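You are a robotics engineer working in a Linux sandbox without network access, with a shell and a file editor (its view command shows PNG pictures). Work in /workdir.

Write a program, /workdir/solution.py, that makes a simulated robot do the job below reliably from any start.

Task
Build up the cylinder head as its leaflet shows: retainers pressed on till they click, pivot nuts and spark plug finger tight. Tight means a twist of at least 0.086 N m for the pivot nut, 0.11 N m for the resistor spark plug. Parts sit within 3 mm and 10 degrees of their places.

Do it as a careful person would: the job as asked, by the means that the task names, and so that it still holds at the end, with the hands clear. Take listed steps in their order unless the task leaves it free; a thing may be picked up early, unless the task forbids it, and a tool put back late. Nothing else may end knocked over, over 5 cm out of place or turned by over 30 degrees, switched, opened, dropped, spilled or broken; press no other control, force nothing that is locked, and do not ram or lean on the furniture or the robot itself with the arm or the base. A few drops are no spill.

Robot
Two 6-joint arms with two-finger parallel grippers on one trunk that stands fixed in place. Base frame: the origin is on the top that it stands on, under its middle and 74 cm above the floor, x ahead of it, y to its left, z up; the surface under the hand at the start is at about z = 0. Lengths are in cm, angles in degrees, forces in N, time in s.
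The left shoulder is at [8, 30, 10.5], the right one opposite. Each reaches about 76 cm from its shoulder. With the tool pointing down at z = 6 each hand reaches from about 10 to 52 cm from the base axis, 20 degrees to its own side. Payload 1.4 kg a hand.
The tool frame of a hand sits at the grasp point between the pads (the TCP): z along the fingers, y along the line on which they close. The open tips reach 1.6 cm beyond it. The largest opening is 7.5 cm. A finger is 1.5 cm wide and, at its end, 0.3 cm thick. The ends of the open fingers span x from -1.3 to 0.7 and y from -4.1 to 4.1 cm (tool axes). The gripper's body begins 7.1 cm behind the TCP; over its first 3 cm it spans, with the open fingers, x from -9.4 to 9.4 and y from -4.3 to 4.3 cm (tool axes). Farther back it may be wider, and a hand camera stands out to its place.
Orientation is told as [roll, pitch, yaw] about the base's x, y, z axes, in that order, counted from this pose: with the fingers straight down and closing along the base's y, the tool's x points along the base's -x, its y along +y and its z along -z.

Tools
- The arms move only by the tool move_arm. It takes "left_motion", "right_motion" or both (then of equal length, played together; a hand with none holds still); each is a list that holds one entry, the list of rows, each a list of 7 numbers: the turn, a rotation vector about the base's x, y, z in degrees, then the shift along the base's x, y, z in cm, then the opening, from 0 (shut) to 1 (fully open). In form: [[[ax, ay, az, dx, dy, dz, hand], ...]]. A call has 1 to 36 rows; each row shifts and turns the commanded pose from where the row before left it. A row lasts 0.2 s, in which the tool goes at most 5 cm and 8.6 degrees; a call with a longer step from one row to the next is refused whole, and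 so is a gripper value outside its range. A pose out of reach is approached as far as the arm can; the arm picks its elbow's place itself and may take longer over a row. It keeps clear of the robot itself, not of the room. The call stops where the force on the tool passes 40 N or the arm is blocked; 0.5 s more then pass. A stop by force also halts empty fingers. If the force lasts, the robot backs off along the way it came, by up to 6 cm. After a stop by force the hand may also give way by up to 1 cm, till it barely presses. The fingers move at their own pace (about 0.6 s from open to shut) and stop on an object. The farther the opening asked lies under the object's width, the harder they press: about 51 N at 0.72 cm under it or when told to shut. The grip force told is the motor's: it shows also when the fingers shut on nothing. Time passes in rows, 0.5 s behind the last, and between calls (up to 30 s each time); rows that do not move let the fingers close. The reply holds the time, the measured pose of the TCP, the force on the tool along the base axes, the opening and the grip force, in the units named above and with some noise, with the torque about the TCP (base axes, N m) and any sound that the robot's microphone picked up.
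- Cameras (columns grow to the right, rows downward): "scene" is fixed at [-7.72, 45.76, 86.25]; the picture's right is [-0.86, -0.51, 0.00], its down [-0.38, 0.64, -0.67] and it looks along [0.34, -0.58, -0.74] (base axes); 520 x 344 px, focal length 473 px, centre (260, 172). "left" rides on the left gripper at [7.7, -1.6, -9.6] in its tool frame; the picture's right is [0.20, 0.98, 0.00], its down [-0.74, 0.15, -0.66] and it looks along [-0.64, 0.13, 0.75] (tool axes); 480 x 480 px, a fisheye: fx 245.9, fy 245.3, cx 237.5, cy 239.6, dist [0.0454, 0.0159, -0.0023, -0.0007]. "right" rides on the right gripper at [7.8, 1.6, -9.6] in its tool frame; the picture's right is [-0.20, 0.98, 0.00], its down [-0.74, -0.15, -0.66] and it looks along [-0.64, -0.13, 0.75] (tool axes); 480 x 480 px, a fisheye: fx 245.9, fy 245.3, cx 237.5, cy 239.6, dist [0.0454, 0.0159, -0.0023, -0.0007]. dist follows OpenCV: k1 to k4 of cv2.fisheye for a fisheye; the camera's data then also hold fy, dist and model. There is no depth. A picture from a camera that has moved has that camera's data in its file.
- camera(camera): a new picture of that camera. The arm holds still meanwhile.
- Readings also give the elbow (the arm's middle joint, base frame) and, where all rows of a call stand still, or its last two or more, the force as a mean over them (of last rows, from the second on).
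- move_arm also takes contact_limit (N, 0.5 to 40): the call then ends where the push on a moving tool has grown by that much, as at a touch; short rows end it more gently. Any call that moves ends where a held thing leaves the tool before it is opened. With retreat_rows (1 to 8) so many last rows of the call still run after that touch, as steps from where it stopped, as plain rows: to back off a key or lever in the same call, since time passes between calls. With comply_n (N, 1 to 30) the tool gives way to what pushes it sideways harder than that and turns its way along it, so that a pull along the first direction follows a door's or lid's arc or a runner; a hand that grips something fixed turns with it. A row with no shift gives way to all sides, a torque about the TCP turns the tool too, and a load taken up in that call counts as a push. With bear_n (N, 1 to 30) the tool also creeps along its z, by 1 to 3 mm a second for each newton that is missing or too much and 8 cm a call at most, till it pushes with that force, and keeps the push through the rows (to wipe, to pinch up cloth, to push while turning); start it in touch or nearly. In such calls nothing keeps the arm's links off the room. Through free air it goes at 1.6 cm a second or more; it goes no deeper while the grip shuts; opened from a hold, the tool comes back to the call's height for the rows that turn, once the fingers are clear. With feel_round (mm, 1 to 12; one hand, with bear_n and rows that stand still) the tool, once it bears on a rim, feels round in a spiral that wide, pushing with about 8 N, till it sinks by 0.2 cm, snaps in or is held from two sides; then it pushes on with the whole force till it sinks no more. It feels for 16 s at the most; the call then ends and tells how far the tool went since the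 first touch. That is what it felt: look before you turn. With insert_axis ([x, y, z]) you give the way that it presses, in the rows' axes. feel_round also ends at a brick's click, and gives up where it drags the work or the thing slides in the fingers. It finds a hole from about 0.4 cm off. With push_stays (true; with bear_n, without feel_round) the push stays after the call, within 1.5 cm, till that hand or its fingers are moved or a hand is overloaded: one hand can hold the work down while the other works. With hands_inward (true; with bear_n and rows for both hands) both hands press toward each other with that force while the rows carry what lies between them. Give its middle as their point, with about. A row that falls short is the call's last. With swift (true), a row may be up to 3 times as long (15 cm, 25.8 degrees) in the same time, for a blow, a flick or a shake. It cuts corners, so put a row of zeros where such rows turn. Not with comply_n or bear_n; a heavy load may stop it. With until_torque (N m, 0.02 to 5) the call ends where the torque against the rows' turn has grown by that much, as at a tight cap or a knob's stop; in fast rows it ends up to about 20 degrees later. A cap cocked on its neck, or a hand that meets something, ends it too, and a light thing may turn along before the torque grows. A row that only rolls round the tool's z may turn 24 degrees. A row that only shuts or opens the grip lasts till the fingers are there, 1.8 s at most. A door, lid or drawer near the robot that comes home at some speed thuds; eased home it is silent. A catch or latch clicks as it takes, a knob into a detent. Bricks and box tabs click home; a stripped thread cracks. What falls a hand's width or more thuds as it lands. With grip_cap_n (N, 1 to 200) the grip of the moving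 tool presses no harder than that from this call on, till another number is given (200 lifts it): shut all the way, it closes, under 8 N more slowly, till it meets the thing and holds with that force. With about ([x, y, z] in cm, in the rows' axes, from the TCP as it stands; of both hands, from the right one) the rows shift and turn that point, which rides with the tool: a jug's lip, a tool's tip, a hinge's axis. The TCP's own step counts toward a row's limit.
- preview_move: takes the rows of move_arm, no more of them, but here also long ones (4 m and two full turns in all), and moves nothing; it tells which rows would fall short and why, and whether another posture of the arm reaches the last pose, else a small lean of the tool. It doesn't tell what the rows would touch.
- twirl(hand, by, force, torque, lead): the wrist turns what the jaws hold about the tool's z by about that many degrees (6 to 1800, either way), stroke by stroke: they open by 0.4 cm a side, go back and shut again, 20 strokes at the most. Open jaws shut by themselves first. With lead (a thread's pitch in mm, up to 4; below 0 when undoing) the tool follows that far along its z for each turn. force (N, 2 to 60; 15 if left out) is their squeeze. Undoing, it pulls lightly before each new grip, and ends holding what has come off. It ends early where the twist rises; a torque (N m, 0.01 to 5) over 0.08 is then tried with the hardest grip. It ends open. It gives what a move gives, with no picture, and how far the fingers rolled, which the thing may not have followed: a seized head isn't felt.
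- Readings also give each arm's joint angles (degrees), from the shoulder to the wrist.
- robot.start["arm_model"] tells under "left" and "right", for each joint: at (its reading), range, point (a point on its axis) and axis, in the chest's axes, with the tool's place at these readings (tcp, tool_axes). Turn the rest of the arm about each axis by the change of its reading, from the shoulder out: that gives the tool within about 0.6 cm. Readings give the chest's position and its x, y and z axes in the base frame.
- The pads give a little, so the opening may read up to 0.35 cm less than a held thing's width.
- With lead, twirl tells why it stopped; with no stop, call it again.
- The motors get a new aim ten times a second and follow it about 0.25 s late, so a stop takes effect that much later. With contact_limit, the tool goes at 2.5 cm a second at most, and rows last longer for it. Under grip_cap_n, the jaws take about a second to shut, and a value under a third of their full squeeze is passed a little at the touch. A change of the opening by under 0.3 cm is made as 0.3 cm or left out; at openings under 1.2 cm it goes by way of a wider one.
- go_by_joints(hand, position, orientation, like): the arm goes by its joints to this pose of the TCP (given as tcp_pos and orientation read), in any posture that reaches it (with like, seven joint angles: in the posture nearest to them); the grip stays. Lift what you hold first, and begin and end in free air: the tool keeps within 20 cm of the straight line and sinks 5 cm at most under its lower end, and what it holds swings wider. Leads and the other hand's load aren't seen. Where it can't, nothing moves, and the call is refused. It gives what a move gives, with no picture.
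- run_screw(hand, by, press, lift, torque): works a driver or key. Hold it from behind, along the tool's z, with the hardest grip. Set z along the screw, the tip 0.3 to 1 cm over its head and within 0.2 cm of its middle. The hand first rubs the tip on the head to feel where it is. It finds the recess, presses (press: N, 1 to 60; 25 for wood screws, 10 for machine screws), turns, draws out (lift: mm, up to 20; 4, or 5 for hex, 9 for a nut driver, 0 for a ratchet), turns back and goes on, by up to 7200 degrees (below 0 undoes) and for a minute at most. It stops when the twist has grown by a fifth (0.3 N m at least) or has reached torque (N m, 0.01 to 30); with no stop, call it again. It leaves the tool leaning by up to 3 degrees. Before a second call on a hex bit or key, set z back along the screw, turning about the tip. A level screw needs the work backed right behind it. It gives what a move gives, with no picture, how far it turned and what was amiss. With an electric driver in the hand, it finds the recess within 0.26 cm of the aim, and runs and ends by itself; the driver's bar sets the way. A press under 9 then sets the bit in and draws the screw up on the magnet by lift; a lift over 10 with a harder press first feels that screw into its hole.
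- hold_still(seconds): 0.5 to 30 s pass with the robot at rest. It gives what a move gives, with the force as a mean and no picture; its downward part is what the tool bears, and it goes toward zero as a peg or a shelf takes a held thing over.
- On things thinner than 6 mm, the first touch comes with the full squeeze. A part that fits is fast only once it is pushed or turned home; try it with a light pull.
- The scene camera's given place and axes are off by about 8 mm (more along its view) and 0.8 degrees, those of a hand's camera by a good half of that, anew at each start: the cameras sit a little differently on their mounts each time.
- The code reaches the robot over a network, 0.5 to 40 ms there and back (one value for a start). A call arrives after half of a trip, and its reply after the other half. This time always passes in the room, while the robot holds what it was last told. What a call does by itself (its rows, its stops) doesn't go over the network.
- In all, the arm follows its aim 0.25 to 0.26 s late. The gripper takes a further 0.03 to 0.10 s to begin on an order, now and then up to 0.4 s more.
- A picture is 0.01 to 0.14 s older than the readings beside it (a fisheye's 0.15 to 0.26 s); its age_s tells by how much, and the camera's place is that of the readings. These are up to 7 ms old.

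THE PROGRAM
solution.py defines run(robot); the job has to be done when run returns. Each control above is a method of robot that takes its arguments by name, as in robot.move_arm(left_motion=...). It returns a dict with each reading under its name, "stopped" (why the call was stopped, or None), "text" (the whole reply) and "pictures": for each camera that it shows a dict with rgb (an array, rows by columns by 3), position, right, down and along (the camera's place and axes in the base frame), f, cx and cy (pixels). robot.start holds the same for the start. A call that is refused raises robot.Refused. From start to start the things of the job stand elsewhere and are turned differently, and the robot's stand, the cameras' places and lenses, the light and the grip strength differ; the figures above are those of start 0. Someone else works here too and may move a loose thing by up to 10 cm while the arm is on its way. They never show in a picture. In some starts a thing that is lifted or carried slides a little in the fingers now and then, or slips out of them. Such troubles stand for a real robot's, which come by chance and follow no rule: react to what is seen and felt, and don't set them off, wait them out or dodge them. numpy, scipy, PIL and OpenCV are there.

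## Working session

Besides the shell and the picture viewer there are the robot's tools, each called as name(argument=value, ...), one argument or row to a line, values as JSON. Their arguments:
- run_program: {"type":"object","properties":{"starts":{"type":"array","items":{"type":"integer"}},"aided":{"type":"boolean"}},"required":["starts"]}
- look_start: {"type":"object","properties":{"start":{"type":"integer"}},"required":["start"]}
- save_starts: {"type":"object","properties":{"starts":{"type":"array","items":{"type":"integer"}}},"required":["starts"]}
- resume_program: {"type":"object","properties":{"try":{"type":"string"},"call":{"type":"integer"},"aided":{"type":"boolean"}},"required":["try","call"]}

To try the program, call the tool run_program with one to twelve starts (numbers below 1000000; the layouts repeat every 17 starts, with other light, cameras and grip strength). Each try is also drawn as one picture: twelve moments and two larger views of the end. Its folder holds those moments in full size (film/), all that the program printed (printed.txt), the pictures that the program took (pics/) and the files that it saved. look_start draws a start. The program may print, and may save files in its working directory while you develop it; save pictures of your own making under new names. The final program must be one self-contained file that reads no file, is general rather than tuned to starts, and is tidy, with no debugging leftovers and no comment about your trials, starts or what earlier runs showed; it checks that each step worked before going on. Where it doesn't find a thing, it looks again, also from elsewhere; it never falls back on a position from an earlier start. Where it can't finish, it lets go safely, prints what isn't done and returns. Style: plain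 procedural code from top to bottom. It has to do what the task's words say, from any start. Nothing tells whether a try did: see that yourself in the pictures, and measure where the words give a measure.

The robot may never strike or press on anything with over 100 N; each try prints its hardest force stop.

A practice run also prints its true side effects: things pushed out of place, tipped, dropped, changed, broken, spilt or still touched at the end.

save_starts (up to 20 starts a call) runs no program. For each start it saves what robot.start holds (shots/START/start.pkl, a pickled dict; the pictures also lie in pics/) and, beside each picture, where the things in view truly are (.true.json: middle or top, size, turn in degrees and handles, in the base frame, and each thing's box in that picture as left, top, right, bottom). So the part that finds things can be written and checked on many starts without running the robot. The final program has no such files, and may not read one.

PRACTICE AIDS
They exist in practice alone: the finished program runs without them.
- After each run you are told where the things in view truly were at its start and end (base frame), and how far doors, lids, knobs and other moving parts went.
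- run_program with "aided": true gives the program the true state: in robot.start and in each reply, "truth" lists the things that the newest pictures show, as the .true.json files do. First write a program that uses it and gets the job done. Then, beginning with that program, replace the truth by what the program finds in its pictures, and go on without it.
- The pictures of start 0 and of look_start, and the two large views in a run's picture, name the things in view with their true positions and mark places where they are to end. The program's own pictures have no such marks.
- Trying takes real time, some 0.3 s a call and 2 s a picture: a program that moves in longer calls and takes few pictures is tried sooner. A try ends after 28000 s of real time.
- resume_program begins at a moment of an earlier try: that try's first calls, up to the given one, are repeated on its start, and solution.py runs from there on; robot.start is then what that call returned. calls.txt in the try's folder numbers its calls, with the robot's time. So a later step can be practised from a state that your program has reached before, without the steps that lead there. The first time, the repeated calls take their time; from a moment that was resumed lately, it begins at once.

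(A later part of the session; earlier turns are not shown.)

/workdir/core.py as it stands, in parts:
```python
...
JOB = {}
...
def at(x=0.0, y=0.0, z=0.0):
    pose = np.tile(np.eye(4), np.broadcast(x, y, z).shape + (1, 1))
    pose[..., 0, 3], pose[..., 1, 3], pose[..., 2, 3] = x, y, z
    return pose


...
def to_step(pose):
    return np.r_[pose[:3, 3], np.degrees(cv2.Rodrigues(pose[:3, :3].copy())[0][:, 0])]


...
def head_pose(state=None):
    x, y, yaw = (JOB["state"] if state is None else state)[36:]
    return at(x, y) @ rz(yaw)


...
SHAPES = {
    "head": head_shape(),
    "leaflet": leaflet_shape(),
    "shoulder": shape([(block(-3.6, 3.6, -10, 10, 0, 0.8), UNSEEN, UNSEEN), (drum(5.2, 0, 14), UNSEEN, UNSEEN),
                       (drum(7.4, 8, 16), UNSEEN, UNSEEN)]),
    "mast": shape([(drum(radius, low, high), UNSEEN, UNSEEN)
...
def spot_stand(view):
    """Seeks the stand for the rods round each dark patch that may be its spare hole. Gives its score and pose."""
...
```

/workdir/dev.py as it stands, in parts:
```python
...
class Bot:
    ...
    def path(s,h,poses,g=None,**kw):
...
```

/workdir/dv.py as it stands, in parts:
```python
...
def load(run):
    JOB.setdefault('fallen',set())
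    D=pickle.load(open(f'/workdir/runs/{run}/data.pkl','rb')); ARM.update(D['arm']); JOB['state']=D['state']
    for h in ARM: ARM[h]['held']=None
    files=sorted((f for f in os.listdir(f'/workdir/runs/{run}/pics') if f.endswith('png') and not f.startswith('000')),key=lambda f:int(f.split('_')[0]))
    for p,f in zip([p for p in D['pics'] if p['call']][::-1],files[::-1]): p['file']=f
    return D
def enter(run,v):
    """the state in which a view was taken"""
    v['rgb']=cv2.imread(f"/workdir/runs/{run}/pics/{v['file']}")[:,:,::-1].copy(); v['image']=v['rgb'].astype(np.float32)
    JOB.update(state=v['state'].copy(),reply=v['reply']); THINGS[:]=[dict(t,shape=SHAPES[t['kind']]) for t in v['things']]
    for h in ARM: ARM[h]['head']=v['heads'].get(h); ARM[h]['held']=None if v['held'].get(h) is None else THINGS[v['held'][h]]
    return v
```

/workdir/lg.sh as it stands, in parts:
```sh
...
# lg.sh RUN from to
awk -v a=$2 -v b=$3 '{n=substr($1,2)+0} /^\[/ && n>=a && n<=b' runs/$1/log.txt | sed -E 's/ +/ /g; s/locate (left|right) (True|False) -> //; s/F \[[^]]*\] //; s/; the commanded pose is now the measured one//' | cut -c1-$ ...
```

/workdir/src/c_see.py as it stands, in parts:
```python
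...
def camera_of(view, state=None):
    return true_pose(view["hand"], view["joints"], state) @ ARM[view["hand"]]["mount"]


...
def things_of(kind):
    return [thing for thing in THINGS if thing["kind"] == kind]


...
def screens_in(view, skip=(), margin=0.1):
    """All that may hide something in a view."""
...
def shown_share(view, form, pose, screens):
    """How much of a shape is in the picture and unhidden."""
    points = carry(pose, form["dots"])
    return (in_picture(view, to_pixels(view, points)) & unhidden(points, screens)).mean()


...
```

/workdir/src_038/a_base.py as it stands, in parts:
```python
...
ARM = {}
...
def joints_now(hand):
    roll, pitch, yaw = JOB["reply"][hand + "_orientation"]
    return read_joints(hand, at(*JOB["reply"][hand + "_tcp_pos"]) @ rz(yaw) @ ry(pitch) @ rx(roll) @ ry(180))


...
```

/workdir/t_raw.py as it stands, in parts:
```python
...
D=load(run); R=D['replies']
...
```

```bash
cd /workdir; for s in 76 77 78 79 80 81 82; do echo == $s; grep -E "RESULT|Traceback|Error|inspect" runs/041_start$s/log.txt | sed -E 's/ z\[.*//; s/inspect (\w+) -> None/  i \1/; s/T\[[^]]*\]//; s/\[ *-?[0-9]+\.[0-9 .-]*\]//; s/ +/ /g; s/RESULT //' | tr '\n' ';' ; echo; done; echo; tail -25 runs/041_start83/log.txt | cut -c1-160
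```

```text
== 76
[74] spring 0 calls 16 True y-15.0 t0;[96] spring 1 calls 19 True y43.0 t0;[121] retainer 0 calls 19 True y-83.0 t1;[133] i retainer tilt 0 y98.0 t0;[140] i retainer tilt 0 y-94.0 t0;[153] i retainer tilt 0 y-94.0 t0;[168] retainer 1 calls 44 True y-139.0 t0;[180] i retainer tilt 0 y78.0 t0;[195] retainer 2 calls 24 True y-13.0 t1;[208] i retainer tilt 180 y-179.0 t180;[241] i retainer tilt 0 y-134.0 t0;[257] retainer 3 calls 59 True y-106.0 t1;[276] rod 0 calls 13 True y-75.0 t1;[337] rod 1 calls 56 True y-105.0 t1;[359] rocker 0 calls 16 True y-89.0 t1;[364] i rocker tilt 0 y-53.0 t0;[372] i rocker tilt 0 y-31.0 t0;[393] rocker 1 calls 31 True y-89.0 t1;[407] i rocker tilt 0 y170.0 t0;[443] rocker 2 calls 46 True y-90.0 t0;[455] i rocker tilt 90 y-25.0 t90;[483] i rocker tilt 0 y61.0 t0;[518] rocker 3 no seat;[529] i rocker tilt 54 y-134.0 t54;[567] rocker 0 calls 48 True y-90.0 t1;[581] i rocker tilt 0 y40.0 t0;[619] rocker 1 calls 49 True y-90.0 t1;[633] i rocker tilt 0 y-99.0 t0;[670] rocker 2 calls 48 True y-90.0 t1;[682] i rocker tilt 0 y-83.0 t0;[701] rocker 3 calls 28 True y-90.0 t0;[724] guide 0 calls 17 True y-90.0 t1;[737] i guide tilt 0 y-79.0 t0;[754] guide 1 calls 27 True y-90.0 t1;[765] i guide tilt 90 y166.0 t90;[783] guide 2 calls 26 True y-91.0 t2;[796] i guide tilt 0 y61.0 t0;[836] guide 3 calls 50 True y-90.0 t0;[858] retainer 0 calls 16 True y-98.0 t1;[872] i retainer tilt 0 y4.0 t0;[889] retainer 1 calls 28 True y-55.0 t1;[901] i retainer tilt 90 y28.0 t90;[919] retainer 2 calls 27 True y-51.0 t1;[932] i retainer tilt 180 y-101.0 t5;[966] i retainer tilt 0 y162.0 t0;[982] retainer 3 calls 60 True y176.0 t1;[1004] nut 0 calls 16 True y-164.0 t1;[1016] i nut tilt 90 y24.0 t90;[1023] i nut tilt 90 y-21.0 t90;[1042] nut 1 calls 34 True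 y44.0 t1;[1054] i nut tilt 90 y147.0 t90;[1072] nut 2 calls 26 True y-11.0 t1;[1083] i nut tilt 90 y53.0 t90;[1100] nut 3 calls 25 True y120.0 t1;[1123] spring 0 calls 17 True y28.0 t0;[1159] spring 1 calls 33 True y-70.0 t88;[1193] retainer 0 calls 27 True y-158.0 t1;[1204] i retainer tilt 180 y171.0 t180;[1231] i retainer tilt 0 y6.0 t0;[1249] retainer 1 calls 53 True y-68.0 t1;[1262] i retainer tilt 180 y5.0 t180;[1289] i retainer tilt 0 y-48.0 t0;[1307] retainer 2 calls 55 True y127.0 t3;[1321] i retainer tilt 90 y21.0 t90;[1339] retainer 3 calls 28 True y-37.0 t1;
== 77
[162] spring 0 calls 29 True y49.0 t1;[262] spring 1 calls 97 True y-119.0 t0;[307] retainer 0 calls 33 True y-173.0 t1;[319] ! move_arm inspect/park/travel ['right hand out of reach, approached as far as the arm can: row 1 (row 1: joint 4 at its end (1 is at the shoulder); short by 1.8 cm and 8.0 degrees)'];[321] ! move_arm inspect/park/travel ['right hand out of reach, approached as far as the arm can: row 1 (row 1: joint 4 at its end (1 is at the shoulder); short by 2.0 cm and 8.0 degrees)'];[323] ! move_arm inspect/park/travel ["right hand out of reach, approached as far as the arm can: row 1 (row 1: the arm can't take that pose from this posture; short by 1.8 cm and 8.0 degrees)"];[330] i retainer tilt 0 y100.0 t0;[331] ! move_arm inspect/park/travel ['right hand out of reach, approached as far as the arm can: row 1 (row 1: joint 4 at its end (1 is at the shoulder); short by 1.8 cm and 8.0 degrees)'];[333] ! move_arm inspect/park/travel ['right hand out of reach, approached as far as the arm can: row 1 (row 1: joint 4 at its end (1 is at the shoulder); short by 2.0 cm and 8.0 degrees)'];[335] ! move_arm inspect/park/travel ["right hand out of reach, approached as far as the arm can: row 1 (row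 1: the arm can't take that pose from this posture; short by 1.9 cm and 8.0 degrees)"];[342] i retainer tilt 0 y42.0 t0;[371] retainer 1 calls 61 True y116.0 t0;[477] guide 0 calls 94 True y-90.0 t1;[501] ! move_arm inspect/park/travel ['right hand out of reach, approached as far as the arm can: row 1 (row 1: joint 4 at its end (1 is at the shoulder); short by 1.9 cm and 8.0 degrees)'];[503] ! move_arm inspect/park/travel ["right hand out of reach, approached as far as the arm can: row 1 (row 1: the arm can't take that pose from this posture; short by 2.0 cm and 8.0 degrees)"];[505] ! move_arm inspect/park/travel ["right hand out of reach, approached as far as the arm can: row 1 (row 1: the arm can't take that pose from this posture; short by 1.9 cm and 8.0 degrees)"];[512] i guide tilt 180 y127.0 t180;[575] ! move_arm inspect/park/travel ["right hand out of reach, approached as far as the arm can: row 1 (row 1: the arm can't take that pose from this posture; short by 1.9 cm and 8.0 degrees)"];[577] ! move_arm inspect/park/travel ["right hand out of reach, approached as far as the arm can: row 1 (row 1: the arm can't take that pose from this posture; short by 2.0 cm and 8.0 degrees)"];[579] ! move_arm inspect/park/travel ["right hand out of reach, approached as far as the arm can: row 1 (row 1: the arm can't take that pose from this posture; short by 1.9 cm and 8.0 degrees)"];[587] i guide tilt 180 y-178.0 t180;[760] ! move_arm inspect/park/travel ["right hand out of reach, approached as far as the arm can: row 1 (row 1: the arm can't take that pose from this posture; short by 1.7 cm and 8.0 degrees)"];[762] ! move_arm inspect/park/travel ["right hand out of reach, approached as far as the arm can: row 1 (row 1: the arm can't take that pose from this posture; short by 1.9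 cm and 8.0 degrees)"];[764] ! move_arm inspect/park/travel ["right hand out of reach, approached as far as the arm can: row 1 (row 1: the arm can't take that pose from this posture; short by 2.1 cm and 8.0 degrees)"];[771] i guide tilt 0 y-180.0 t144;[829] ! move_arm inspect/park/travel ["right hand out of reach, approached as far as the arm can: row 1 (row 1: the arm can't take that pose from this posture; short by 1.9 cm and 8.0 degrees)"];[831] ! move_arm inspect/park/travel ["right hand out of reach, approached as far as the arm can: row 1 (row 1: the arm can't take that pose from this posture; short by 1.9 cm and 8.0 degrees)"];[833] ! move_arm inspect/park/travel ["right hand out of reach, approached as far as the arm can: row 1 (row 1: the arm can't take that pose from this posture; short by 1.9 cm and 8.0 degrees)"];[840] i guide tilt 0 y-180.0 t144;[868] guide 1 calls 387 True y89.0 t143;[912] rocker 0 calls 32 True y-90.0 t0;[925] ! move_arm inspect/travel ["right hand out of reach, approached as far as the arm can: row 1 (row 1: the arm can't take that pose from this posture; short by 1.9 cm and 8.0 degrees)"];[927] ! move_arm inspect/travel ["right hand out of reach, approached as far as the arm can: row 1 (row 1: the arm can't take that pose from this posture; short by 1.9 cm and 8.0 degrees)"];[929] ! move_arm inspect/travel ["right hand out of reach, approached as far as the arm can: row 1 (row 1: the arm can't take that pose from this posture; short by 1.8 cm and 8.0 degrees)"];[931] ! move_arm inspect/travel ["right hand out of reach, approached as far as the arm can: row 1 (row 1: the arm can't take that pose from this posture; short by 1.9 cm and 8.0 degrees)"];[933] ! move_arm inspect/travel ["right hand out of reach, approached as far as the arm can: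 row 1 (row 1: the arm can't take that pose from this posture; short by 2.0 cm and 8.0 degrees)"];[935] ! move_arm inspect/travel ["right hand out of reach, approached as far as the arm can: row 1 (row 1: the arm can't take that pose from this posture; short by 1.9 cm and 8.0 degrees)"];[937] ! move_arm inspect/travel ["right hand out of reach, approached as far as the arm can: row 1 (row 1: the arm can't take that pose from this posture; short by 1.9 cm and 8.0 degrees)"];[939] ! move_arm inspect/travel ["right hand out of reach, approached as far as the arm can: row 1 (row 1: the arm can't take that pose from this posture; short by 2.0 cm and 8.0 degrees)"];[941] ! move_arm inspect/travel ["right hand out of reach, approached as far as the arm can: row 1 (row 1: the arm can't take that pose from this posture; short by 2.0 cm and 8.0 degrees)"];[943] ! move_arm inspect/travel ["right hand out of reach, approached as far as the arm can: row 1 (row 1: the arm can't take that pose from this posture; short by 2.0 cm and 8.0 degrees)"];[945] ! move_arm inspect/travel ["right hand out of reach, approached as far as the arm can: row 1 (row 1: the arm can't take that pose from this posture; short by 1.9 cm and 8.0 degrees)"];[947] ! move_arm inspect/travel ["right hand out of reach, approached as far as the arm can: row 1 (row 1: the arm can't take that pose from this posture; short by 1.9 cm and 8.0 degrees)"];[949] ! move_arm inspect/travel ["right hand out of reach, approached as far as the arm can: row 1 (row 1: the arm can't take that pose from this posture; short by 2.0 cm and 8.0 degrees)"];[951] ! move_arm inspect/travel ["right hand out of reach, approached as far as the arm can: row 1 (row 1: the arm can't take that pose from this posture; short by 1.8 cm and 8.0 degrees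)"];[953] ! move_arm inspect/travel ["right hand out of reach, approached as far as the arm can: row 1 (row 1: the arm can't take that pose from this posture; short by 2.0 cm and 8.0 degrees)"];[955] ! move_arm inspect/travel ["right hand out of reach, approached as far as the arm can: row 1 (row 1: the arm can't take that pose from this posture; short by 1.9 cm and 8.0 degrees)"];[957] ! move_arm inspect/travel ["right hand out of reach, approached as far as the arm can: row 1 (row 1: the arm can't take that pose from this posture; short by 2.1 cm and 8.0 degrees)"];[959] ! move_arm inspect/travel ["right hand out of reach, approached as far as the arm can: row 1 (row 1: the arm can't take that pose from this posture; short by 2.0 cm and 8.0 degrees)"];[961] ! move_arm inspect/travel ["right hand out of reach, approached as far as the arm can: row 1 (row 1: the arm can't take that pose from this posture; short by 1.9 cm and 8.0 degrees)"];[963] ! move_arm inspect/travel ["right hand out of reach, approached as far as the arm can: row 1 (row 1: the arm can't take that pose from this posture; short by 2.0 cm and 8.0 degrees)"];[965] ! move_arm inspect/travel ["right hand out of reach, approached as far as the arm can: row 1 (row 1: the arm can't take that pose from this posture; short by 2.0 cm and 8.0 degrees)"];[967] ! move_arm inspect/travel ["right hand out of reach, approached as far as the arm can: row 1 (row 1: the arm can't take that pose from this posture; short by 1.9 cm and 8.0 degrees)"];[969] ! move_arm inspect/travel ["right hand out of reach, approached as far as the arm can: row 1 (row 1: the arm can't take that pose from this posture; short by 1.9 cm and 8.0 degrees)"];[971] ! move_arm inspect/travel ["right hand out of reach, approached as far as the arm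 can: row 1 (row 1: the arm can't take that pose from this posture; short by 2.1 cm and 8.0 degrees)"];[973] ! move_arm inspect/travel ["right hand out of reach, approached as far as the arm can: row 1 (row 1: the arm can't take that pose from this posture; short by 2.1 cm and 8.0 degrees)"];[975] ! move_arm inspect/travel ["right hand out of reach, approached as far as the arm can: row 1 (row 1: the arm can't take that pose from this posture; short by 1.7 cm and 8.0 degrees)"];[977] ! move_arm inspect/travel ["right hand out of reach, approached as far as the arm can: row 1 (row 1: the arm can't take that pose from this posture; short by 2.1 cm and 8.0 degrees)"];[979] ! move_arm inspect/travel ['right hand out of reach, approached as far as the arm can: row 1 (row 1: joint 4 at its end (1 is at the shoulder); short by 1.9 cm and 8.0 degrees)'];[981] ! move_arm inspect/travel ["right hand out of reach, approached as far as the arm can: row 1 (row 1: the arm can't take that pose from this posture; short by 1.9 cm and 8.0 degrees)"];[983] ! move_arm inspect/travel ["right hand out of reach, approached as far as the arm can: row 1 (row 1: the arm can't take that pose from this posture; short by 1.9 cm and 8.0 degrees)"];[985] ! move_arm inspect/travel ["right hand out of reach, approached as far as the arm can: row 1 (row 1: the arm can't take that pose from this posture; short by 2.1 cm and 8.0 degrees)"];[987] ! move_arm inspect/travel ["right hand out of reach, approached as far as the arm can: row 1 (row 1: the arm can't take that pose from this posture; short by 2.0 cm and 8.0 degrees)"];[989] ! move_arm inspect/travel ["right hand out of reach, approached as far as the arm can: row 1 (row 1: the arm can't take that pose from this posture; short by 2.0 cm and 8.0 degrees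)"];[991] ! move_arm inspect/travel ["right hand out of reach, approached as far as the arm can: row 1 (row 1: the arm can't take that pose from this posture; short by 2.0 cm and 8.0 degrees)"];[993] ! move_arm inspect/travel ["right hand out of reach, approached as far as the arm can: row 1 (row 1: the arm can't take that pose from this posture; short by 1.9 cm and 8.0 degrees)"];[995] ! move_arm inspect/travel ["right hand out of reach, approached as far as the arm can: row 1 (row 1: the arm can't take that pose from this posture; short by 1.9 cm and 8.0 degrees)"];[997] ! move_arm inspect/travel ["right hand out of reach, approached as far as the arm can: row 1 (row 1: the arm can't take that pose from this posture; short by 2.0 cm and 8.0 degrees)"];[999] ! move_arm inspect/travel ["right hand out of reach, approached as far as the arm can: row 1 (row 1: the arm can't take that pose from this posture; short by 2.0 cm and 8.0 degrees)"];[1001] ! move_arm inspect/travel ["right hand out of reach, approached as far as the arm can: row 1 (row 1: the arm can't take that pose from this posture; short by 1.9 cm and 8.0 degrees)"];[1003] ! move_arm inspect/travel ["right hand out of reach, approached as far as the arm can: row 1 (row 1: the arm can't take that pose from this posture; short by 1.9 cm and 8.0 degrees)"];[1005] ! move_arm inspect/travel ["right hand out of reach, approached as far as the arm can: row 1 (row 1: the arm can't take that pose from this posture; short by 2.0 cm and 8.0 degrees)"];[1007] ! move_arm inspect/travel ["right hand out of reach, approached as far as the arm can: row 1 (row 1: the arm can't take that pose from this posture; short by 1.9 cm and 8.0 degrees)"];[1009] ! move_arm inspect/travel ["right hand out of reach, approached as far as the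 arm can: row 1 (row 1: the arm can't take that pose from this posture; short by 1.9 cm and 8.0 degrees)"];[1011] ! move_arm inspect/travel ["right hand out of reach, approached as far as the arm can: row 1 (row 1: the arm can't take that pose from this posture; short by 2.0 cm and 8.0 degrees)"];[1013] ! move_arm inspect/travel ["right hand out of reach, approached as far as the arm can: row 1 (row 1: the arm can't take that pose from this posture; short by 2.0 cm and 8.0 degrees)"];[1015] ! move_arm inspect/travel ["right hand out of reach, approached as far< truncated 10564 characters > from this posture; short by 1.9 cm and 8.0 degrees)"];[1127] ! move_arm inspect/travel ["right hand out of reach, approached as far as the arm can: row 1 (row 1: the arm can't take that pose from this posture; short by 2.1 cm and 8.0 degrees)"];[1129] ! move_arm inspect/travel ["right hand out of reach, approached as far as the arm can: row 1 (row 1: the arm can't take that pose from this posture; short by 2.0 cm and 8.0 degrees)"];[1131] ! move_arm inspect/travel ["right hand out of reach, approached as far as the arm can: row 1 (row 1: the arm can't take that pose from this posture; short by 2.0 cm and 8.0 degrees)"];[1133] ! move_arm inspect/travel ["right hand out of reach, approached as far as the arm can: row 1 (row 1: the arm can't take that pose from this posture; short by 1.9 cm and 8.0 degrees)"];[1135] ! move_arm inspect/travel ["right hand out of reach, approached as far as the arm can: row 1 (row 1: the arm can't take that pose from this posture; short by 2.0 cm and 8.0 degrees)"];[1137] ! move_arm inspect/travel ["right hand out of reach, approached as far as the arm can: row 1 (row 1: the arm can't take that pose from this posture; short by 1.9 cm and 8.0 degrees)"];[1139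] ! move_arm inspect/travel ["right hand out of reach, approached as far as the arm can: row 1 (row 1: the arm can't take that pose from this posture; short by 2.0 cm and 8.0 degrees)"];[1141] ! move_arm inspect/travel ["right hand out of reach, approached as far as the arm can: row 1 (row 1: the arm can't take that pose from this posture; short by 1.9 cm and 8.0 degrees)"];[1143] ! move_arm inspect/travel ["right hand out of reach, approached as far as the arm can: row 1 (row 1: the arm can't take that pose from this posture; short by 1.9 cm and 8.0 degrees)"];[1145] ! move_arm inspect/travel ["right hand out of reach, approached as far as the arm can: row 1 (row 1: the arm can't take that pose from this posture; short by 2.0 cm and 8.0 degrees)"];[1147] ! move_arm inspect/travel ["right hand out of reach, approached as far as the arm can: row 1 (row 1: the arm can't take that pose from this posture; short by 2.1 cm and 8.0 degrees)"];[1149] ! move_arm inspect/travel ["right hand out of reach, approached as far as the arm can: row 1 (row 1: the arm can't take that pose from this posture; short by 2.0 cm and 8.0 degrees)"];[1151] ! move_arm inspect/travel ["right hand out of reach, approached as far as the arm can: row 1 (row 1: the arm can't take that pose from this posture; short by 1.9 cm and 8.0 degrees)"];[1153] ! move_arm inspect/travel ["right hand out of reach, approached as far as the arm can: row 1 (row 1: the arm can't take that pose from this posture; short by 2.0 cm and 8.0 degrees)"];[1155] ! move_arm inspect/travel ["right hand out of reach, approached as far as the arm can: row 1 (row 1: the arm can't take that pose from this posture; short by 2.0 cm and 8.0 degrees)"];[1157] ! move_arm inspect/travel ["right hand out of reach, approached as far as the arm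 can: row 1 (row 1: the arm can't take that pose from this posture; short by 2.0 cm and 8.0 degrees)"];[1159] ! move_arm inspect/travel ["right hand out of reach, approached as far as the arm can: row 1 (row 1: the arm can't take that pose from this posture; short by 1.9 cm and 8.0 degrees)"];[1161] ! move_arm inspect/travel ["right hand out of reach, approached as far as the arm can: row 1 (row 1: the arm can't take that pose from this posture; short by 2.0 cm and 8.0 degrees)"];[1163] ! move_arm inspect/travel ["right hand out of reach, approached as far as the arm can: row 1 (row 1: the arm can't take that pose from this posture; short by 2.0 cm and 8.0 degrees)"];[1165] ! move_arm inspect/travel ["right hand out of reach, approached as far as the arm can: row 1 (row 1: the arm can't take that pose from this posture; short by 2.1 cm and 8.0 degrees)"];[1167] ! move_arm inspect/travel ["right hand out of reach, approached as far as the arm can: row 1 (row 1: the arm can't take that pose from this posture; short by 1.9 cm and 8.0 degrees)"];[1169] ! move_arm inspect/travel ["right hand out of reach, approached as far as the arm can: row 1 (row 1: the arm can't take that pose from this posture; short by 2.1 cm and 8.0 degrees)"];[1171] ! move_arm inspect/travel ["right hand out of reach, approached as far as the arm can: row 1 (row 1: the arm can't take that pose from this posture; short by 1.9 cm and 8.0 degrees)"];[1173] ! move_arm inspect/travel ["right hand out of reach, approached as far as the arm can: row 1 (row 1: the arm can't take that pose from this posture; short by 1.9 cm and 8.0 degrees)"];[1175] ! move_arm inspect/travel ["right hand out of reach, approached as far as the arm can: row 1 (row 1: the arm can't take that pose from this posture; short by 1.9 cm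 and 8.0 degrees)"];[1176] i rocker tilt 0 y-73.0 t0;[1177] ! move_arm inspect/park/travel ["right hand out of reach, approached as far as the arm can: row 1 (row 1: the arm can't take that pose from this posture; short by 2.0 cm and 8.0 degrees)"];[1179] ! move_arm inspect/park/travel ["right hand out of reach, approached as far as the arm can: row 1 (row 1: the arm can't take that pose from this posture; short by 1.9 cm and 8.0 degrees)"];[1181] ! move_arm inspect/park/travel ["right hand out of reach, approached as far as the arm can: row 1 (row 1: the arm can't take that pose from this posture; short by 1.9 cm and 8.0 degrees)"];[1188] i rocker tilt 0 y-158.0 t0;[1216] rocker 1 calls 301 True y-90.0 t1;
== 78
[180] retainer 0 calls 16 True y-37.0 t3;[191] i retainer tilt 0 y-106.0 t0;[198] i retainer tilt 180 y-74.0 t22;[227] i retainer tilt 0 y-23.0 t0;[241] retainer 1 calls 58 True y-53.0 t1;[254] i retainer tilt 0 y-72.0 t0;[268] retainer 2 calls 24 True y-164.0 t1;[279] i retainer tilt 0 y-19.0 t0;[293] retainer 3 calls 22 True y-80.0 t1;[313] guide 0 calls 14 True y-90.0 t0;[327] i guide tilt 0 y-74.0 t0;[362] guide 1 calls 46 True y-91.0 t4;[374] i guide tilt 90 y143.0 t90;[394] guide 2 no seat;[407] i guide tilt 180 y129.0 t180;[431] i guide tilt 0 y127.0 t144;[461] i guide tilt 0 y127.0 t144;[492] i guide tilt 0 y127.0 t144;[511] i guide tilt 0 y127.0 t144;[536] i guide tilt 0 y127.0 t144;[552] i guide tilt 0 y127.0 t144;[586] i guide tilt 180 y1.0 t180;[610] i guide tilt 0 y8.0 t144;[635] i guide tilt 0 y8.0 t144;[652] i guide tilt 0 y8.0 t144;[672] i guide tilt 0 y8.0 t144;[694] i guide tilt 0 y8.0 t144;[731] guide 3 calls 332 True y88.0 t144;[758] rocker 0 calls 21 True y-91.0 t1;[761] i rocker tilt 0 y-141.0 t90;[762] i rocker tilt 0 y-8.0 t0;[781] i rocker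 tilt 90 y-141.0 t90;[810] i rocker tilt 0 y-93.0 t0;[825] rocker 1 calls 64 True y-90.0 t1;[848] rod 0 calls 17 True y-75.0 t2;[887] rod 1 calls 34 True y-45.0 t1;[911] retainer 0 calls 17 True y-90.0 t1;[925] i retainer tilt 180 y108.0 t48;[961] i retainer tilt 0 y-36.0 t0;[980] retainer 1 calls 66 True y-38.0 t1;[1001] nut 0 calls 15 True y-15.0 t1;[1015] i nut tilt 90 y-4.0 t90;[1023] i nut tilt 90 y-132.0 t90;[1037] nut 1 calls 33 True y-104.0 t1;[1052] i nut tilt 90 y136.0 t90;[1092] nut 2 calls 52 True y-15.0 t0;[1097] i nut tilt 90 y-9.0 t90;[1200] nut 3 calls 105 True y40.0 t1;
== 79
[87] guide 0 calls 37 True y-90.0 t1;[98] i guide tilt 90 y-39.0 t90;[113] guide 1 calls 23 True y-90.0 t1;[125] i guide tilt 0 y179.0 t0;[137] i guide tilt 0 y179.0 t0;[151] guide 2 calls 34 True y-90.0 t1;[164] i guide tilt 180 y62.0 t180;[193] i guide tilt 90 y-3.0 t90;[232] guide 3 calls 78 True y-90.0 t2;[256] rocker 0 calls 19 True y-90.0 t1;[268] i rocker tilt 0 y-77.0 t0;[275] i rocker tilt 0 y55.0 t0;[308] rocker 1 calls 49 True y-90.0 t1;[319] i rocker tilt 90 y-76.0 t90;[346] i rocker tilt 0 y29.0 t0;[381] rocker 2 calls 70 True y-89.0 t1;[399] rod 0 calls 12 True y-89.0 t2;[543] rod 1 NOT FETCHED 141;[557] retainer 0 calls 14 True y142.0 t0;[571] i retainer tilt 0 y121.0 t0;[578] i retainer tilt 180 y5.0 t180;[606] i retainer tilt 0 y151.0 t0;[621] retainer 1 calls 61 True y145.0 t0;[645] nut 0 calls 18 True y-165.0 t0;[658] i nut tilt 90 y-1.0 t90;[665] i nut tilt 90 y-151.0 t90;[682] nut 1 calls 34 True y15.0 t1;[693] i nut tilt 90 y15.0 t90;[709] nut 2 calls 24 True y74.0 t2;[721] i nut tilt 90 y-102.0 t90;[739] nut 3 calls 26 True y-165.0 t0;[762] rocker 0 calls 17 True y-90.0 t1;[774] i rocker tilt 0 y-43.0 t0;[790] rocker 1 calls 25 True y-90.0 t1;[803] i rocker tilt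 0 y-76.0 t0;[817] rocker 2 calls 24 True y-89.0 t0;[824] i rocker tilt 0 y-161.0 t0;[836] rocker 3 no seat;[855] retainer 0 calls 13 True y175.0 t0;[866] i retainer tilt 0 y-7.0 t0;[880] retainer 1 calls 22 True y68.0 t0;[891] i retainer tilt 180 y-17.0 t35;[919] i retainer tilt 0 y178.0 t0;[934] retainer 2 calls 51 True y179.0 t1;[945] i retainer tilt 180 y-20.0 t180;[973] i retainer tilt 0 y-149.0 t0;[988] retainer 3 calls 51 True y-148.0 t0;[1011] spring 0 calls 17 True y56.0 t1;[1653] spring 1 NOT FETCHED 639;
== 80
[111] nut 0 calls 15 True y75.0 t1;[122] i nut tilt 90 y100.0 t90;[128] i nut tilt 90 y-7.0 t90;[142] nut 1 calls 28 True y60.0 t0;[156] i nut tilt 90 y-164.0 t90;[173] nut 2 calls 27 True y-30.0 t1;[184] i nut tilt 90 y-94.0 t90;[197] nut 3 calls 21 True y-135.0 t1;[220] rod 0 calls 17 True y-75.0 t1;[248] rod 1 calls 23 True y-43.0 t3;[270] retainer 0 calls 16 True y110.0 t0;[283] i retainer tilt 0 y-4.0 t0;[289] i retainer tilt 180 y-172.0 t24;[324] i retainer tilt 0 y127.0 t0;[344] retainer 1 calls 71 True y54.0 t1;[367] spring 0 calls 17 True y58.0 t0;[413] spring 1 calls 43 True y-76.0 t0;[455] guide 0 calls 36 True y-90.0 t1;[466] i guide tilt 180 y67.0 t180;[492] i guide tilt 180 y61.0 t180;[527] i guide tilt 90 y-151.0 t90;[544] guide 1 calls 86 True y-90.0 t3;[569] rocker 0 calls 20 True y-91.0 t0;[582] i rocker tilt 0 y-82.0 t0;[590] i rocker tilt 180 y121.0 t180;[616] i rocker tilt 90 y-60.0 t90;[644] i rocker tilt 0 y31.0 t0;[676] rocker 1 calls 102 True y-90.0 t0;[696] rocker 0 calls 14 True y-90.0 t1;[723] i rocker tilt 180 y57.0 t180;[751] i rocker tilt 0 y119.0 t0;[787] rocker 1 calls 88 True y-90.0 t0;[809] retainer 0 calls 20 True y39.0 t1;[822] i retainer tilt 180 y130.0 t38;[849] i retainer tilt 90 y0.0 t90;[864] retainer 1 calls 52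 True y82.0 t7;[877] i retainer tilt 0 y156.0 t0;[895] retainer 2 calls 28 True y112.0 t1;[908] i retainer tilt 180 y169.0 t35;[940] i retainer tilt 0 y-9.0 t0;[959] retainer 3 calls 61 True y-83.0 t1;[983] nut 0 calls 18 True y-150.0 t1;[994] i nut tilt 90 y-88.0 t90;[1010] nut 1 calls 24 True y89.0 t0;[1021] i nut tilt 90 y93.0 t90;[1057] nut 2 calls 44 True y60.0 t1;[1071] i nut tilt 90 y63.0 t90;[1110] nut 3 calls 50 True y0.0 t1;[1128] rod 0 calls 12 True y-57.0 t1;[1494] rod 1 calls 361 True y45.0 t179;
== 81
[66] retainer 0 calls 13 True y-118.0 t1;[71] i retainer tilt 0 y15.0 t0;[77] i retainer tilt 0 y-128.0 t0;[93] retainer 1 calls 24 True y-114.0 t1;[105] i retainer tilt 180 y-166.0 t180;[135] i retainer tilt 0 y57.0 t0;[149] retainer 2 calls 53 True y9.0 t1;[160] i retainer tilt 0 y-152.0 t0;[175] retainer 3 calls 23 True y-136.0 t1;[195] guide 0 calls 14 True y-90.0 t1;[206] i guide tilt 0 y45.0 t0;[221] guide 1 calls 23 True y-90.0 t1;[232] i guide tilt 0 y5.0 t0;[248] guide 2 calls 24 True y-90.0 t0;[259] i guide tilt 0 y15.0 t0;[276] guide 3 calls 25 True y-90.0 t0;[299] rocker 0 calls 17 True y-90.0 t1;[305] i rocker tilt 0 y25.0 t0;[305] i rocker tilt 54 y141.0 t55;[339] rocker 1 NOT FETCHED 36;[376] rocker 0 calls 37 True y-90.0 t1;[388] i rocker tilt 0 y-29.0 t0;[404] rocker 1 calls 24 True y-90.0 t1;[417] i rocker tilt 90 y72.0 t90;[443] i rocker tilt 0 y-94.0 t0;[458] rocker 2 calls 51 True y-90.0 t1;[469] i rocker tilt 0 y7.0 t0;[486] rocker 3 calls 25 True y-90.0 t1;[507] spring 0 calls 15 True y4.0 t0;[539] spring 1 calls 29 True y-129.0 t1;[560] rod 0 calls 15 True y-60.0 t2;[610] rod 1 calls 47 True y-120.0 t1;[684] nut 0 calls 68 True y-31.0 t1;[689] i nut tilt 90 y71.0 t90;[690] i nut tilt 90 y-77.0 t90;[706] nut 1 calls 19 True y-1.0 t1;[721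] i nut tilt 180 y-136.0 t180;[746] i nut tilt 90 y153.0 t90;[828] nut 2 calls 119 True y-152.0 t1;[851] retainer 0 calls 16 True y-150.0 t1;[860] i retainer tilt 180 y-34.0 t180;[891] i retainer tilt 0 y-83.0 t0;[907] retainer 1 calls 53 True y-128.0 t1;[916] i retainer tilt 0 y-64.0 t0;[932] retainer 2 calls 22 True y-47.0 t1;[946] i retainer tilt 0 y40.0 t0;[962] retainer 3 calls 27 True y99.0 t1;[984] retainer 0 calls 16 True y69.0 t1;[995] i retainer tilt 180 y-167.0 t180;[1024] i retainer tilt 0 y93.0 t0;[1040] retainer 1 calls 53 True y53.0 t1;[1047] i retainer tilt 0 y-67.0 t180;[1067] retainer 2 calls 24 True y38.0 t179;[1080] i retainer tilt 180 y146.0 t180;[1111] i retainer tilt 90 y30.0 t90;[1127] retainer 3 calls 57 True y82.0 t2;[1151] guide 0 calls 19 True y-90.0 t0;[1162] i guide tilt 90 y-105.0 t90;[1176] i guide tilt 90 y-105.0 t90;[1189] i guide tilt 90 y-19.0 t90;[1210] guide 1 NOT FETCHED 56;
== 82
[75] retainer 0 calls 15 True y24.0 t0;[87] i retainer tilt 0 y60.0 t0;[94] i retainer tilt 180 y168.0 t180;[122] i retainer tilt 0 y179.0 t0;[136] retainer 1 calls 58 True y-159.0 t0;[148] i retainer tilt 0 y-94.0 t0;[164] retainer 2 calls 25 True y-96.0 t1;[176] i retainer tilt 180 y-8.0 t41;[206] i retainer tilt 0 y-74.0 t0;[220] retainer 3 calls 53 True y-44.0 t1;[245] retainer 0 calls 19 True y-1.0 t1;[253] i retainer tilt 0 y0.0 t0;[271] retainer 1 calls 23 True y-121.0 t1;[283] i retainer tilt 0 y100.0 t0;[298] retainer 2 calls 24 True y129.0 t1;[309] i retainer tilt 0 y97.0 t0;[328] retainer 3 calls 27 True y34.0 t1;[350] rocker 0 calls 16 True y-90.0 t0;[362] i rocker tilt 0 y-173.0 t0;[368] i rocker tilt 0 y-163.0 t0;[385] rocker 1 calls 32 True y-90.0 t2;[400] i rocker tilt 0 y-159.0 t0;[417] rocker 2 calls 29 True y-90.0 t1;[428] i rocker tilt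 0 y-110.0 t0;[443] rocker 3 calls 23 True y-90.0 t1;[488] guide 0 calls 39 True y-90.0 t2;[499] i guide tilt 90 y-49.0 t90;[516] guide 1 calls 25 True y-90.0 t2;[531] i guide tilt 0 y-125.0 t0;[570] guide 2 calls 50 True y-90.0 t1;[584] i guide tilt 180 y-22.0 t180;[611] i guide tilt 180 y-1.0 t180;[637] i guide tilt 0 y1.0 t144;[662] i guide tilt 0 y1.0 t144;[703] i guide tilt 0 y1.0 t144;[734] i guide tilt 180 y121.0 t180;[777] i guide tilt 90 y26.0 t90;[884] guide 3 NOT FETCHED 311;[898] rod 0 calls 14 True y-75.0 t2;[998] rod 1 calls 97 True y-15.0 t0;[1047] nut 0 calls 47 True y105.0 t8;[1052] i nut tilt 90 y-5.0 t90;[1054] i nut tilt 90 y23.0 t90;[1062] i nut tilt 90 y23.0 t90;[1072] i nut tilt 90 y23.0 t90;[1100] i nut tilt 90 y23.0 t90;[1126] i nut tilt 90 y23.0 t90;[1183] i nut tilt 90 y23.0 t90;[1194] i nut tilt 90 y23.0 t90;[1221] i nut tilt 90 y23.0 t90;[1261] i nut tilt 90 y23.0 t90;[1294] nut 1 calls 244 True y-75.0 t1;

[40] find_head -> <14> [37.53 16.   -0.23] [array([65.52,  8.33])]  (6s)
[103] find_stand <39> -> False [] T[41.1, 0.3, 6.1] y-90.0 t2 z[0.4, 11.9] T[41.1, -4.1, 6.1] y-90.0 t2 z[0.4, 11.9] (17s)
END calls 103 pics 43 t 254.3 cpu 24
```

```bash
cd /workdir; cat lg.sh; grep -n "out of reach" runs/041_start77/log.txt | head -3 | cut -c1-260; n=$(grep -n "out of reach" runs/041_start77/log.txt | head -1 | cut -d: -f1); sed -n "$((n-8)),$((n+1))p" runs/041_start77/log.txt | cut -c1-200; cat t_raw.py | head -20
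cat > t_st.py <<'E'
from dv import *
run=sys.argv[1]; D=load(run); out=[]
for p in D['pics']:
    if not p['call']: continue
    v=enter(run,dict(p)); JOB['state']=D['state']
    if not things_of('head'): continue
    s,pose=core.spot_stand(v); true=at(41.1,-1.9); sh=shown_share(v,SHAPES['stand'],inv(camera_of(v))@true,screens_in(v))
    if sh>.5: print(p['call'],v['hand'],f'{s:.2f} shown {sh:.2f} dist {norm(camera_of(v)[:3,3]-true[:3,3]):.0f}',None if pose is None else (pose[:2,3],round(to_step(pose)[5])))
E
python t_st.py 041_start83
```

```text
#!/bin/bash
# lg.sh RUN from to
awk -v a=$2 -v b=$3 '{n=substr($1,2)+0} /^\[/ && n>=a && n<=b' runs/$1/log.txt | sed -E 's/ +/ /g; s/locate (left|right) (True|False) -> //; s/F \[[^]]*\] //; s/; the commanded pose is now the measured one//' | cut -c1-${4:-150}
7:[56]    ! move_arm survey/next_view/travel ["right hand out of reach, approached as far as the arm can: row 20 (row 20: the arm can't take that pose from this posture; short by 0.5 cm and 2.0 degrees)"]
9:[58]    ! move_arm survey/next_view/travel ['right hand out of reach, approached as far as the arm can: row 1 (row 1: joint 4 at its end (1 is at the shoulder); short by 1.2 cm and 3.0 degrees)']
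11:[60]    ! move_arm survey/next_view/travel ['right hand out of reach, approached as far as the arm can: row 1 (row 1: joint 4 at its end (1 is at the shoulder); short by 2.8 cm and 8.0 degrees)']
from dv import *
run,a,b,h=sys.argv[1],int(sys.argv[2]),int(sys.argv[3]),sys.argv[4]
D=load(run); R=D['replies']
for k,(c,n,st,r,cmd) in enumerate(R):
    if a<=c<=b and n!='camera':
        JOB['reply']=r; j=joints_now(h); C=R[k+1][4][h]
        print(c,st.split('/')[-1][:8],'act',np.array(r[h+'_tcp_pos']),'c-a',C[:3,3]-r[h+'_tcp_pos'],'dj',read_joints(h,C)-j,'F',r[h+'_force'])
print(j)
10 left 0.19 shown 0.58 dist 48 (array([43.63, 21.15]), -137)
12 left 0.15 shown 0.62 dist 43 (array([27.96,  9.17]), -147)
14 left 0.25 shown 1.00 dist 35 (array([ 42.26, -10.9 ]), -36)
16 left 0.64 shown 1.00 dist 32 (array([41.56, -1.74]), 0)
20 left 0.19 shown 0.71 dist 43 (array([27.57, 21.6 ]), -13)
25 right 0.70 shown 1.00 dist 43 (array([41.68, -1.79]), 1)
27 right 0.30 shown 1.00 dist 33 (array([38.58, -9.6 ]), -3)
29 right 0.65 shown 0.92 dist 35 (array([41.43, -2.13]), 0)
31 right 0.66 shown 1.00 dist 34 (array([41.4 , -1.96]), 0)
33 right 0.34 shown 0.95 dist 37 (array([40.23,  2.48]), -108)
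44 left 0.67 shown 0.91 dist 28 (array([41.28, -2.03]), 0)
48 left 0.28 shown 0.59 dist 37 (array([35.25,  6.15]), -14)
50 left 0.38 shown 0.85 dist 37 (array([45.4 , -3.67]), 178)
53 right 0.33 shown 0.53 dist 46 (array([31.91, 23.8 ]), 94)
64 left 0.17 shown 0.81 dist 50 (array([44.66, 20.7 ]), -133)
74 left 0.70 shown 1.00 dist 31 (array([41.39, -1.58]), 0)
80 right 0.27 shown 0.56 dist 47 (array([ 39.5 , -14.72]), 6)
87 left 0.33 shown 0.86 dist 32 (array([ 41.39, -48.96]), 132)
100 left 0.70 shown 1.00 dist 28 (array([41.29, -2.04]), 0)sed: invalid option -- '1'
Usage: sed [OPTION]... {script-only-if-no-other-script} [input-file]...

  -n, --quiet, --silent
                 suppress automatic printing of pattern space
      --debug
                 annotate program execution
  -e script, --expression=script
                 add the script to the commands to be executed
  -f script-file, --file=script-file
                 add the contents of script-file to the commands to be executed
  --follow-symlinks
                 follow symlinks when processing in place
  -i[SUFFIX], --in-place[=SUFFIX]
                 edit files in place (makes backup if SUFFIX supplied)
  -l N, --line-length=N
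                 specify the desired line-wrap length for the 'l' command
  --posix
                 disable all GNU extensions.
  -E, -r, --regexp-extended
                 use extended regular expressions in the script
                 (for portability use POSIX -E).
  -s, --separate
                 consider files as separate rather than as a single,
                 continuous long stream.
      --sandbox
                 operate in sandbox mode (disable e/r/w commands).
  -u, --unbuffered
                 load minimal amounts of data from the input files and flush
                 the output buffers more often
  -z, --null-data
                 separate lines by NUL characters
      --help     display this help and exit
      --version  output version information and exit

If no -e, --expression, -f, or --file option is given, then the first
non-option argument is taken as the sed script to interpret.  All
remaining arguments are names of input files; if no input files are
specified, then the standard input is read.

GNU sed home page: <https://www.gnu.org/software/sed/>.
General help using GNU software: <https://www.gnu.org/gethelp/>.
```

```bash
cd /workdir; cat > t_st2.py <<'E'
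from dv import *
import glob, multiprocessing as mp
def one(run):
    D=load(run); out=[]; pics=[p for p in D['pics'] if p['call'] and 'calibrate_arm' in p['tag']]
    after=next((p for p in D['pics'] if p['call']>pics[-1]['call']),pics[-1])
    rods=[t['centre'] for t in D['pics'][0]['truth'] or [] if t['name']=='push rod']
    for p in pics:
        v=enter(run,dict(p)); JOB['state']=after['state']
        s,pose=core.spot_stand(v)
        true=head_pose()@at(4.1,-17.9)
        if pose is not None: out.append((s,*(inv(true)@pose)[:2,3],to_step(inv(true)@pose)[5]))
    return run,out
if __name__=='__main__':
    runs=[os.path.basename(r) for g in ('037','038','040','041') for r in sorted(glob.glob(f'runs/{g}_*')) if os.path.exists(r+'/data.pkl') and r!='runs/038_start64']
    with mp.Pool(2) as p: R=p.map(one,runs,1)
    pickle.dump(R,open('stand.pkl','wb'))
    for run,o in R:
        o=np.array(o).reshape(-1,4); ok=(norm(o[:,1:3],axis=1)<1.5)&(abs(o[:,3])<8)
        print(run[:3],run[9:],np.sort(o[ok,0])[::-1][:3],'|',o[~ok][np.argsort(-o[~ok,0])[:1]].round(2).ravel() if (o[~ok,0]>.5).any() else '')
E
export OMP_NUM_THREADS=1; time python t_st2.py; ./lg.sh 041_start77 40 66 200 | head -12; python t_raw.py 041_start77 52 62 right | cut -c1-200
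```

```text
037 47 [0.7] | [   0.58   -0.16   -1.99 -179.97]
037 48 [0.83 0.8  0.77] | 
037 49 [0.71 0.7  0.69] | 
037 50 [0.65] | [  0.52   0.11  -1.44 179.41]
037 51 [0.7] | 
037 52 [0.72] | [   0.59    0.     -1.34 -179.18]
037 53 [0.78 0.72] | [   0.53   14.41   -6.82 -130.16]
037 54 [0.65 0.63] | 
037 55 [0.82 0.82] | [   0.64    7.24   -9.17 -139.86]
037 56 [0.57] | 
037 57 [0.7] | 
037 58 [0.79 0.72 0.66] | 
038 59 [0.79] | 
038 60 [] | [  0.55  -0.21  -1.79 179.88]
038 61 [0.77] | 
038 62 [0.82 0.77] | 
038 63 [0.75] | 
038 65 [0.82 0.8 ] | 
038 66 [0.81 0.77 0.75] | 
038 67 [0.73] | 
038 68 [0.8] | [   0.58    0.07   -1.19 -179.87]
038 71 [0.73 0.7 ] | [   0.52    3.13   -1.42 -166.52]
038 88 [0.79 0.71 0.66] | 
040 69 [0.76 0.73 0.72] | 
040 70 [0.77] | 
040 72 [0.78 0.73 0.73] | 
040 73 [0.77] | 
040 74 [0.8] | 
040 75 [0.76 0.76 0.76] | 
041 76 [0.82 0.8 ] | [   0.5    -6.42   33.49 -175.58]
041 77 [0.8] | 
041 78 [0.74] | 
041 79 [0.8  0.79 0.77] | 
041 80 [0.8] | 
041 81 [0.79 0.76 0.73] | [  0.58   2.94  -5.3  179.84]
041 82 [0.82 0.67] | 
041 83 [0.66 0.65 0.64] | 
[40] find_head -> <13> [36.02 -4.18 -0.43] [array([62.02, -9.27])] (7s)
[40] find_stand <13> -> True [array([ 39.79, -24.36]), array([ 39.84, -19.96])] T[41.1, -19.7, 6.1] y-90.0 t2 z[0.4, 11.9] T[41.1, -24.1, 6.1] y-90.0 t2 z[0.4, 11.9] (5s)
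[49] travel right [ -7.18 -20.77 10.96] 7.50 -> False NO WAY 
[49] travel right [-10.01 -15.61 12.56] 7.50 -> False NO WAY 
[49] travel right [ -9.24 -22.66 10.85] 7.50 -> False NO WAY 
[56] ! move_arm survey/next_view/travel ["right hand out of reach, approached as far as the arm can: row 20 (row 20: the arm can't take that pose from this posture; short by 0.5 cm and 2.0 degrees)"]
[57] travel right [ -8.44 -18.33 12.39] 7.50 -> False NO WAY 
[58] ! move_arm survey/next_view/travel ['right hand out of reach, approached as far as the arm can: row 1 (row 1: joint 4 at its end (1 is at the shoulder); short by 1.2 cm and 3.0 degrees)']
[59] travel right [ 28.47 -45.08 14.93] 7.50 -> False NO WAY 
[60] ! move_arm survey/next_view/travel ['right hand out of reach, approached as far as the arm can: row 1 (row 1: joint 4 at its end (1 is at the shoulder); short by 2.8 cm and 8.0 degrees)']
[61] travel right [ 22.83 -42.68 13.22] 7.50 -> False NO WAY 
[62] ! move_arm survey/next_view/travel ['right hand out of reach, approached as far as the arm can: row 1 (row 1: joint 4 at its end (1 is at the shoulder); short by 3.1 cm and 8.0 degrees)']
53 travel act [ 21.94 -49.8   24.41] c-a [ 0.01 -0.06  0.5 ] dj [ 0.32 -0.19 -0.84  0.15 -0.77  0.72] F [-0.1, 0.4, -1.5]
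55 travel act [ 21.94 -49.8   24.44] c-a [ 0.01 -0.06  0.47] dj [ 0.3  -0.22 -0.74  0.08 -0.72  0.61] F [0.9, 0.7, -0.8]
56 travel act [ 11.9  -20.54  31.06] c-a [0. 0. 0.] dj [ 0.  0. -0.  0.  0.  0.] F [-0.4, -0.6, -0.9]
57 travel act [ 11.67 -20.53  31.02] c-a [ 0.23 -0.01  0.04] dj [ 0.42 -0.11  0.27  0.35  1.22  1.17] F [-0.1, 0.5, 1.3]
58 travel act [ 10.69 -22.03  30.71] c-a [-0. -0. -0.] dj [0. 0. 0. 0. 0. 0.] F [-0.7, 0.6, -2.0]
59 travel act [ 10.34 -21.92  30.73] c-a [ 0.35 -0.11 -0.02] dj [-0.1  -0.13  0.21  0.1   1.42  1.01] F [-0.4, 0.1, -0.3]
60 travel act [ 10.38 -22.01  30.64] c-a [-0. -0.  0.] dj [-0.  0.  0.  0. -0.  0.] F [-0.8, 0.5, 0.8]
61 travel act [  9.97 -21.92  30.56] c-a [ 0.41 -0.09  0.08] dj [ 0.61 -0.    0.11  0.22  1.64 -0.43] F [-1.4, 0.9, 1.0]
62 travel act [ 10.39 -21.96  30.62] c-a [-0. -0. -0.] dj [-0.  0.  0.  0. -0.  0.] F [-1.2, -0.3, 0.2]
[-109.74  -32.5    83.43  180.23   -3.12  148.13]
real	1m33.580s
user	2m58.136s
sys	0m1.724s
```

```bash
cd /workdir; sed -n 78,150p src/a_base.py; python - <<'E'
from dv import *
D=load('041_start77')
for c,n,st,r,cmd in D['replies']:
    if 53<=c<=60 or c in(1200,): JOB['reply']=r; print(c,n,r['right_joint angles'],r['right_tcp_pos'],r['right_orientation'],joints_now('right'))
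print(ARM['right']['limits'] if 'limits' in ARM['right'] else ARM['right'].keys())
E
```

```text
    """Poses along the straight way from start (left out) to end."""
    step = to_step(inv(start) @ end)
    return np.array([start @ from_step(step * k / count) for k in range(1, count + 1)])


def downward(yaw, lean=0.0):
    """Fingers down and leaning away from the camera's side by lean, the whole turned by yaw."""
    return rz(yaw) @ ry(180 - np.asarray(lean))


# ---------------------------------------------------------------- the arms' geometry

def learn_arm(hand, start):
    """Reduces the arm's model to a base, three links in a plane and a wrist."""
    model, used = start["arm_model"][hand], [0, 1, 3, 4, 5, 6]
    chest = np.array(start["chest position"])
    points, axes = np.array(model["point"])[used] + chest, unit(np.array(model["axis"])[used])
    tool = from_axes(model["tcp"] + chest, model["tool_axes"])
    wrist = points[4] + axes[4] * np.linalg.lstsq(np.c_[axes[4], -axes[5]], points[5] - points[4], rcond=None)[0][0]
    outward = unit(np.array([axes[1, 1], -axes[1, 0]]))
    plane = np.array([[(p[:2] - points[0, :2]) @ outward, p[2]] for p in (*points[1:4], wrist)])
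    arm = ARM[hand] = dict(base=points[0, :2], shoulder=plane[0], links=norm(np.diff(plane, axis=0), axis=1),
                           tip=at(*carry(inv(tool), [wrist])[0] * -1), grip=1.0, held=None, shunned=[])
    sign = np.sign([axes[0, 2], 1, 1, 1, axes[4] @ np.r_[outward, 0], axes[5] @ tool[:3, 2]])
    limits = read_joints(hand, tool)[:, None] + sign[:, None] * (np.array(model["range"]) - np.c_[model["at"]])[used]
    arm["limits"] = np.sort(limits, axis=1)


def read_pose(hand, joints):
    """The tool's pose as the robot reckons it from its joints."""
    arm, joints = ARM[hand], np.asarray(joints)
    slopes = np.cumsum(joints[..., 1:4], axis=-1)
    out = arm["shoulder"][0] + np.sin(np.radians(slopes)) @ arm["links"]
    up = arm["shoulder"][1] + np.cos(np.radians(slopes)) @ arm["links"]
    return (at(*arm["base"]) @ rz(joints[..., 0]) @ at(out, 0, up) @ ry(slopes[..., 2])
            @ rx(-joints[..., 4]) @ rz(joints[..., 5]) @ arm["tip"])


def read_joints(hand, pose):
    """The inverse of read_pose; not a number where the pose is too far."""
    arm = ARM[hand]
    wrist = at(*-arm["base"]) @ pose @ inv(arm["tip"])
    yaw = np.arctan2(wrist[..., 1, 3], wrist[..., 0, 3])
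    wrist = rz(-np.degrees(yaw)) @ wrist
    slope = np.arctan2(wrist[..., 0, 2], wrist[..., 2, 2]) % (2 * np.pi)
    level = ry(-np.degrees(slope)) @ wrist
    upper, fore, last = arm["links"]
    out = wrist[..., 0, 3] - last * np.sin(slope) - arm["shoulder"][0]
    up = wrist[..., 2, 3] - last * np.cos(slope) - arm["shoulder"][1]
    cos = (out ** 2 + up ** 2 - upper ** 2 - fore ** 2) / (2 * upper * fore)
    elbow = np.arccos(np.where(abs(cos) < 1, cos, np.nan))
    shoulder = np.arctan2(out, up) - np.arctan2(fore * np.sin(elbow), upper + fore * np.cos(elbow))
    return np.degrees(np.stack([yaw, shoulder, elbow, slope - shoulder - elbow, np.arcsin(wrist[..., 1, 2].clip(-1, 1)),
                                np.arctan2(-level[..., 0, 1], level[..., 0, 0])], axis=-1))


def errors_of(hand, state):
    """An arm's joint offsets, base error and tool error in the calibration's state."""
    own = state[18 * HANDS.index(hand):]
    base = at(*ARM[hand]["base"])
    return own[:6], base @ from_step(own[6:12]) @ inv(base), from_step(own[12:18])


def true_pose(hand, joints, state=None):
    offsets, base, tool = errors_of(hand, JOB["state"] if state is None else state)
    return base @ read_pose(hand, joints + offsets) @ tool


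def joints_for(hand, pose):
    offsets, base, tool = errors_of(hand, JOB["state"])
    return read_joints(hand, inv(base) @ pose @ inv(tool)) - offsets


53 move_arm [-51.3, -14.9, 0.0, 91.5, 74.5, 89.0, -2.8] [21.94, -49.8, 24.41] [-0.6, -29.0, -48.0] [-51.37 -14.96  77.71  88.26   1.03  -2.94]Traceback (most recent call last):
  File "<stdin>", line 4, in <module>
KeyError: 'right_joint angles'
```

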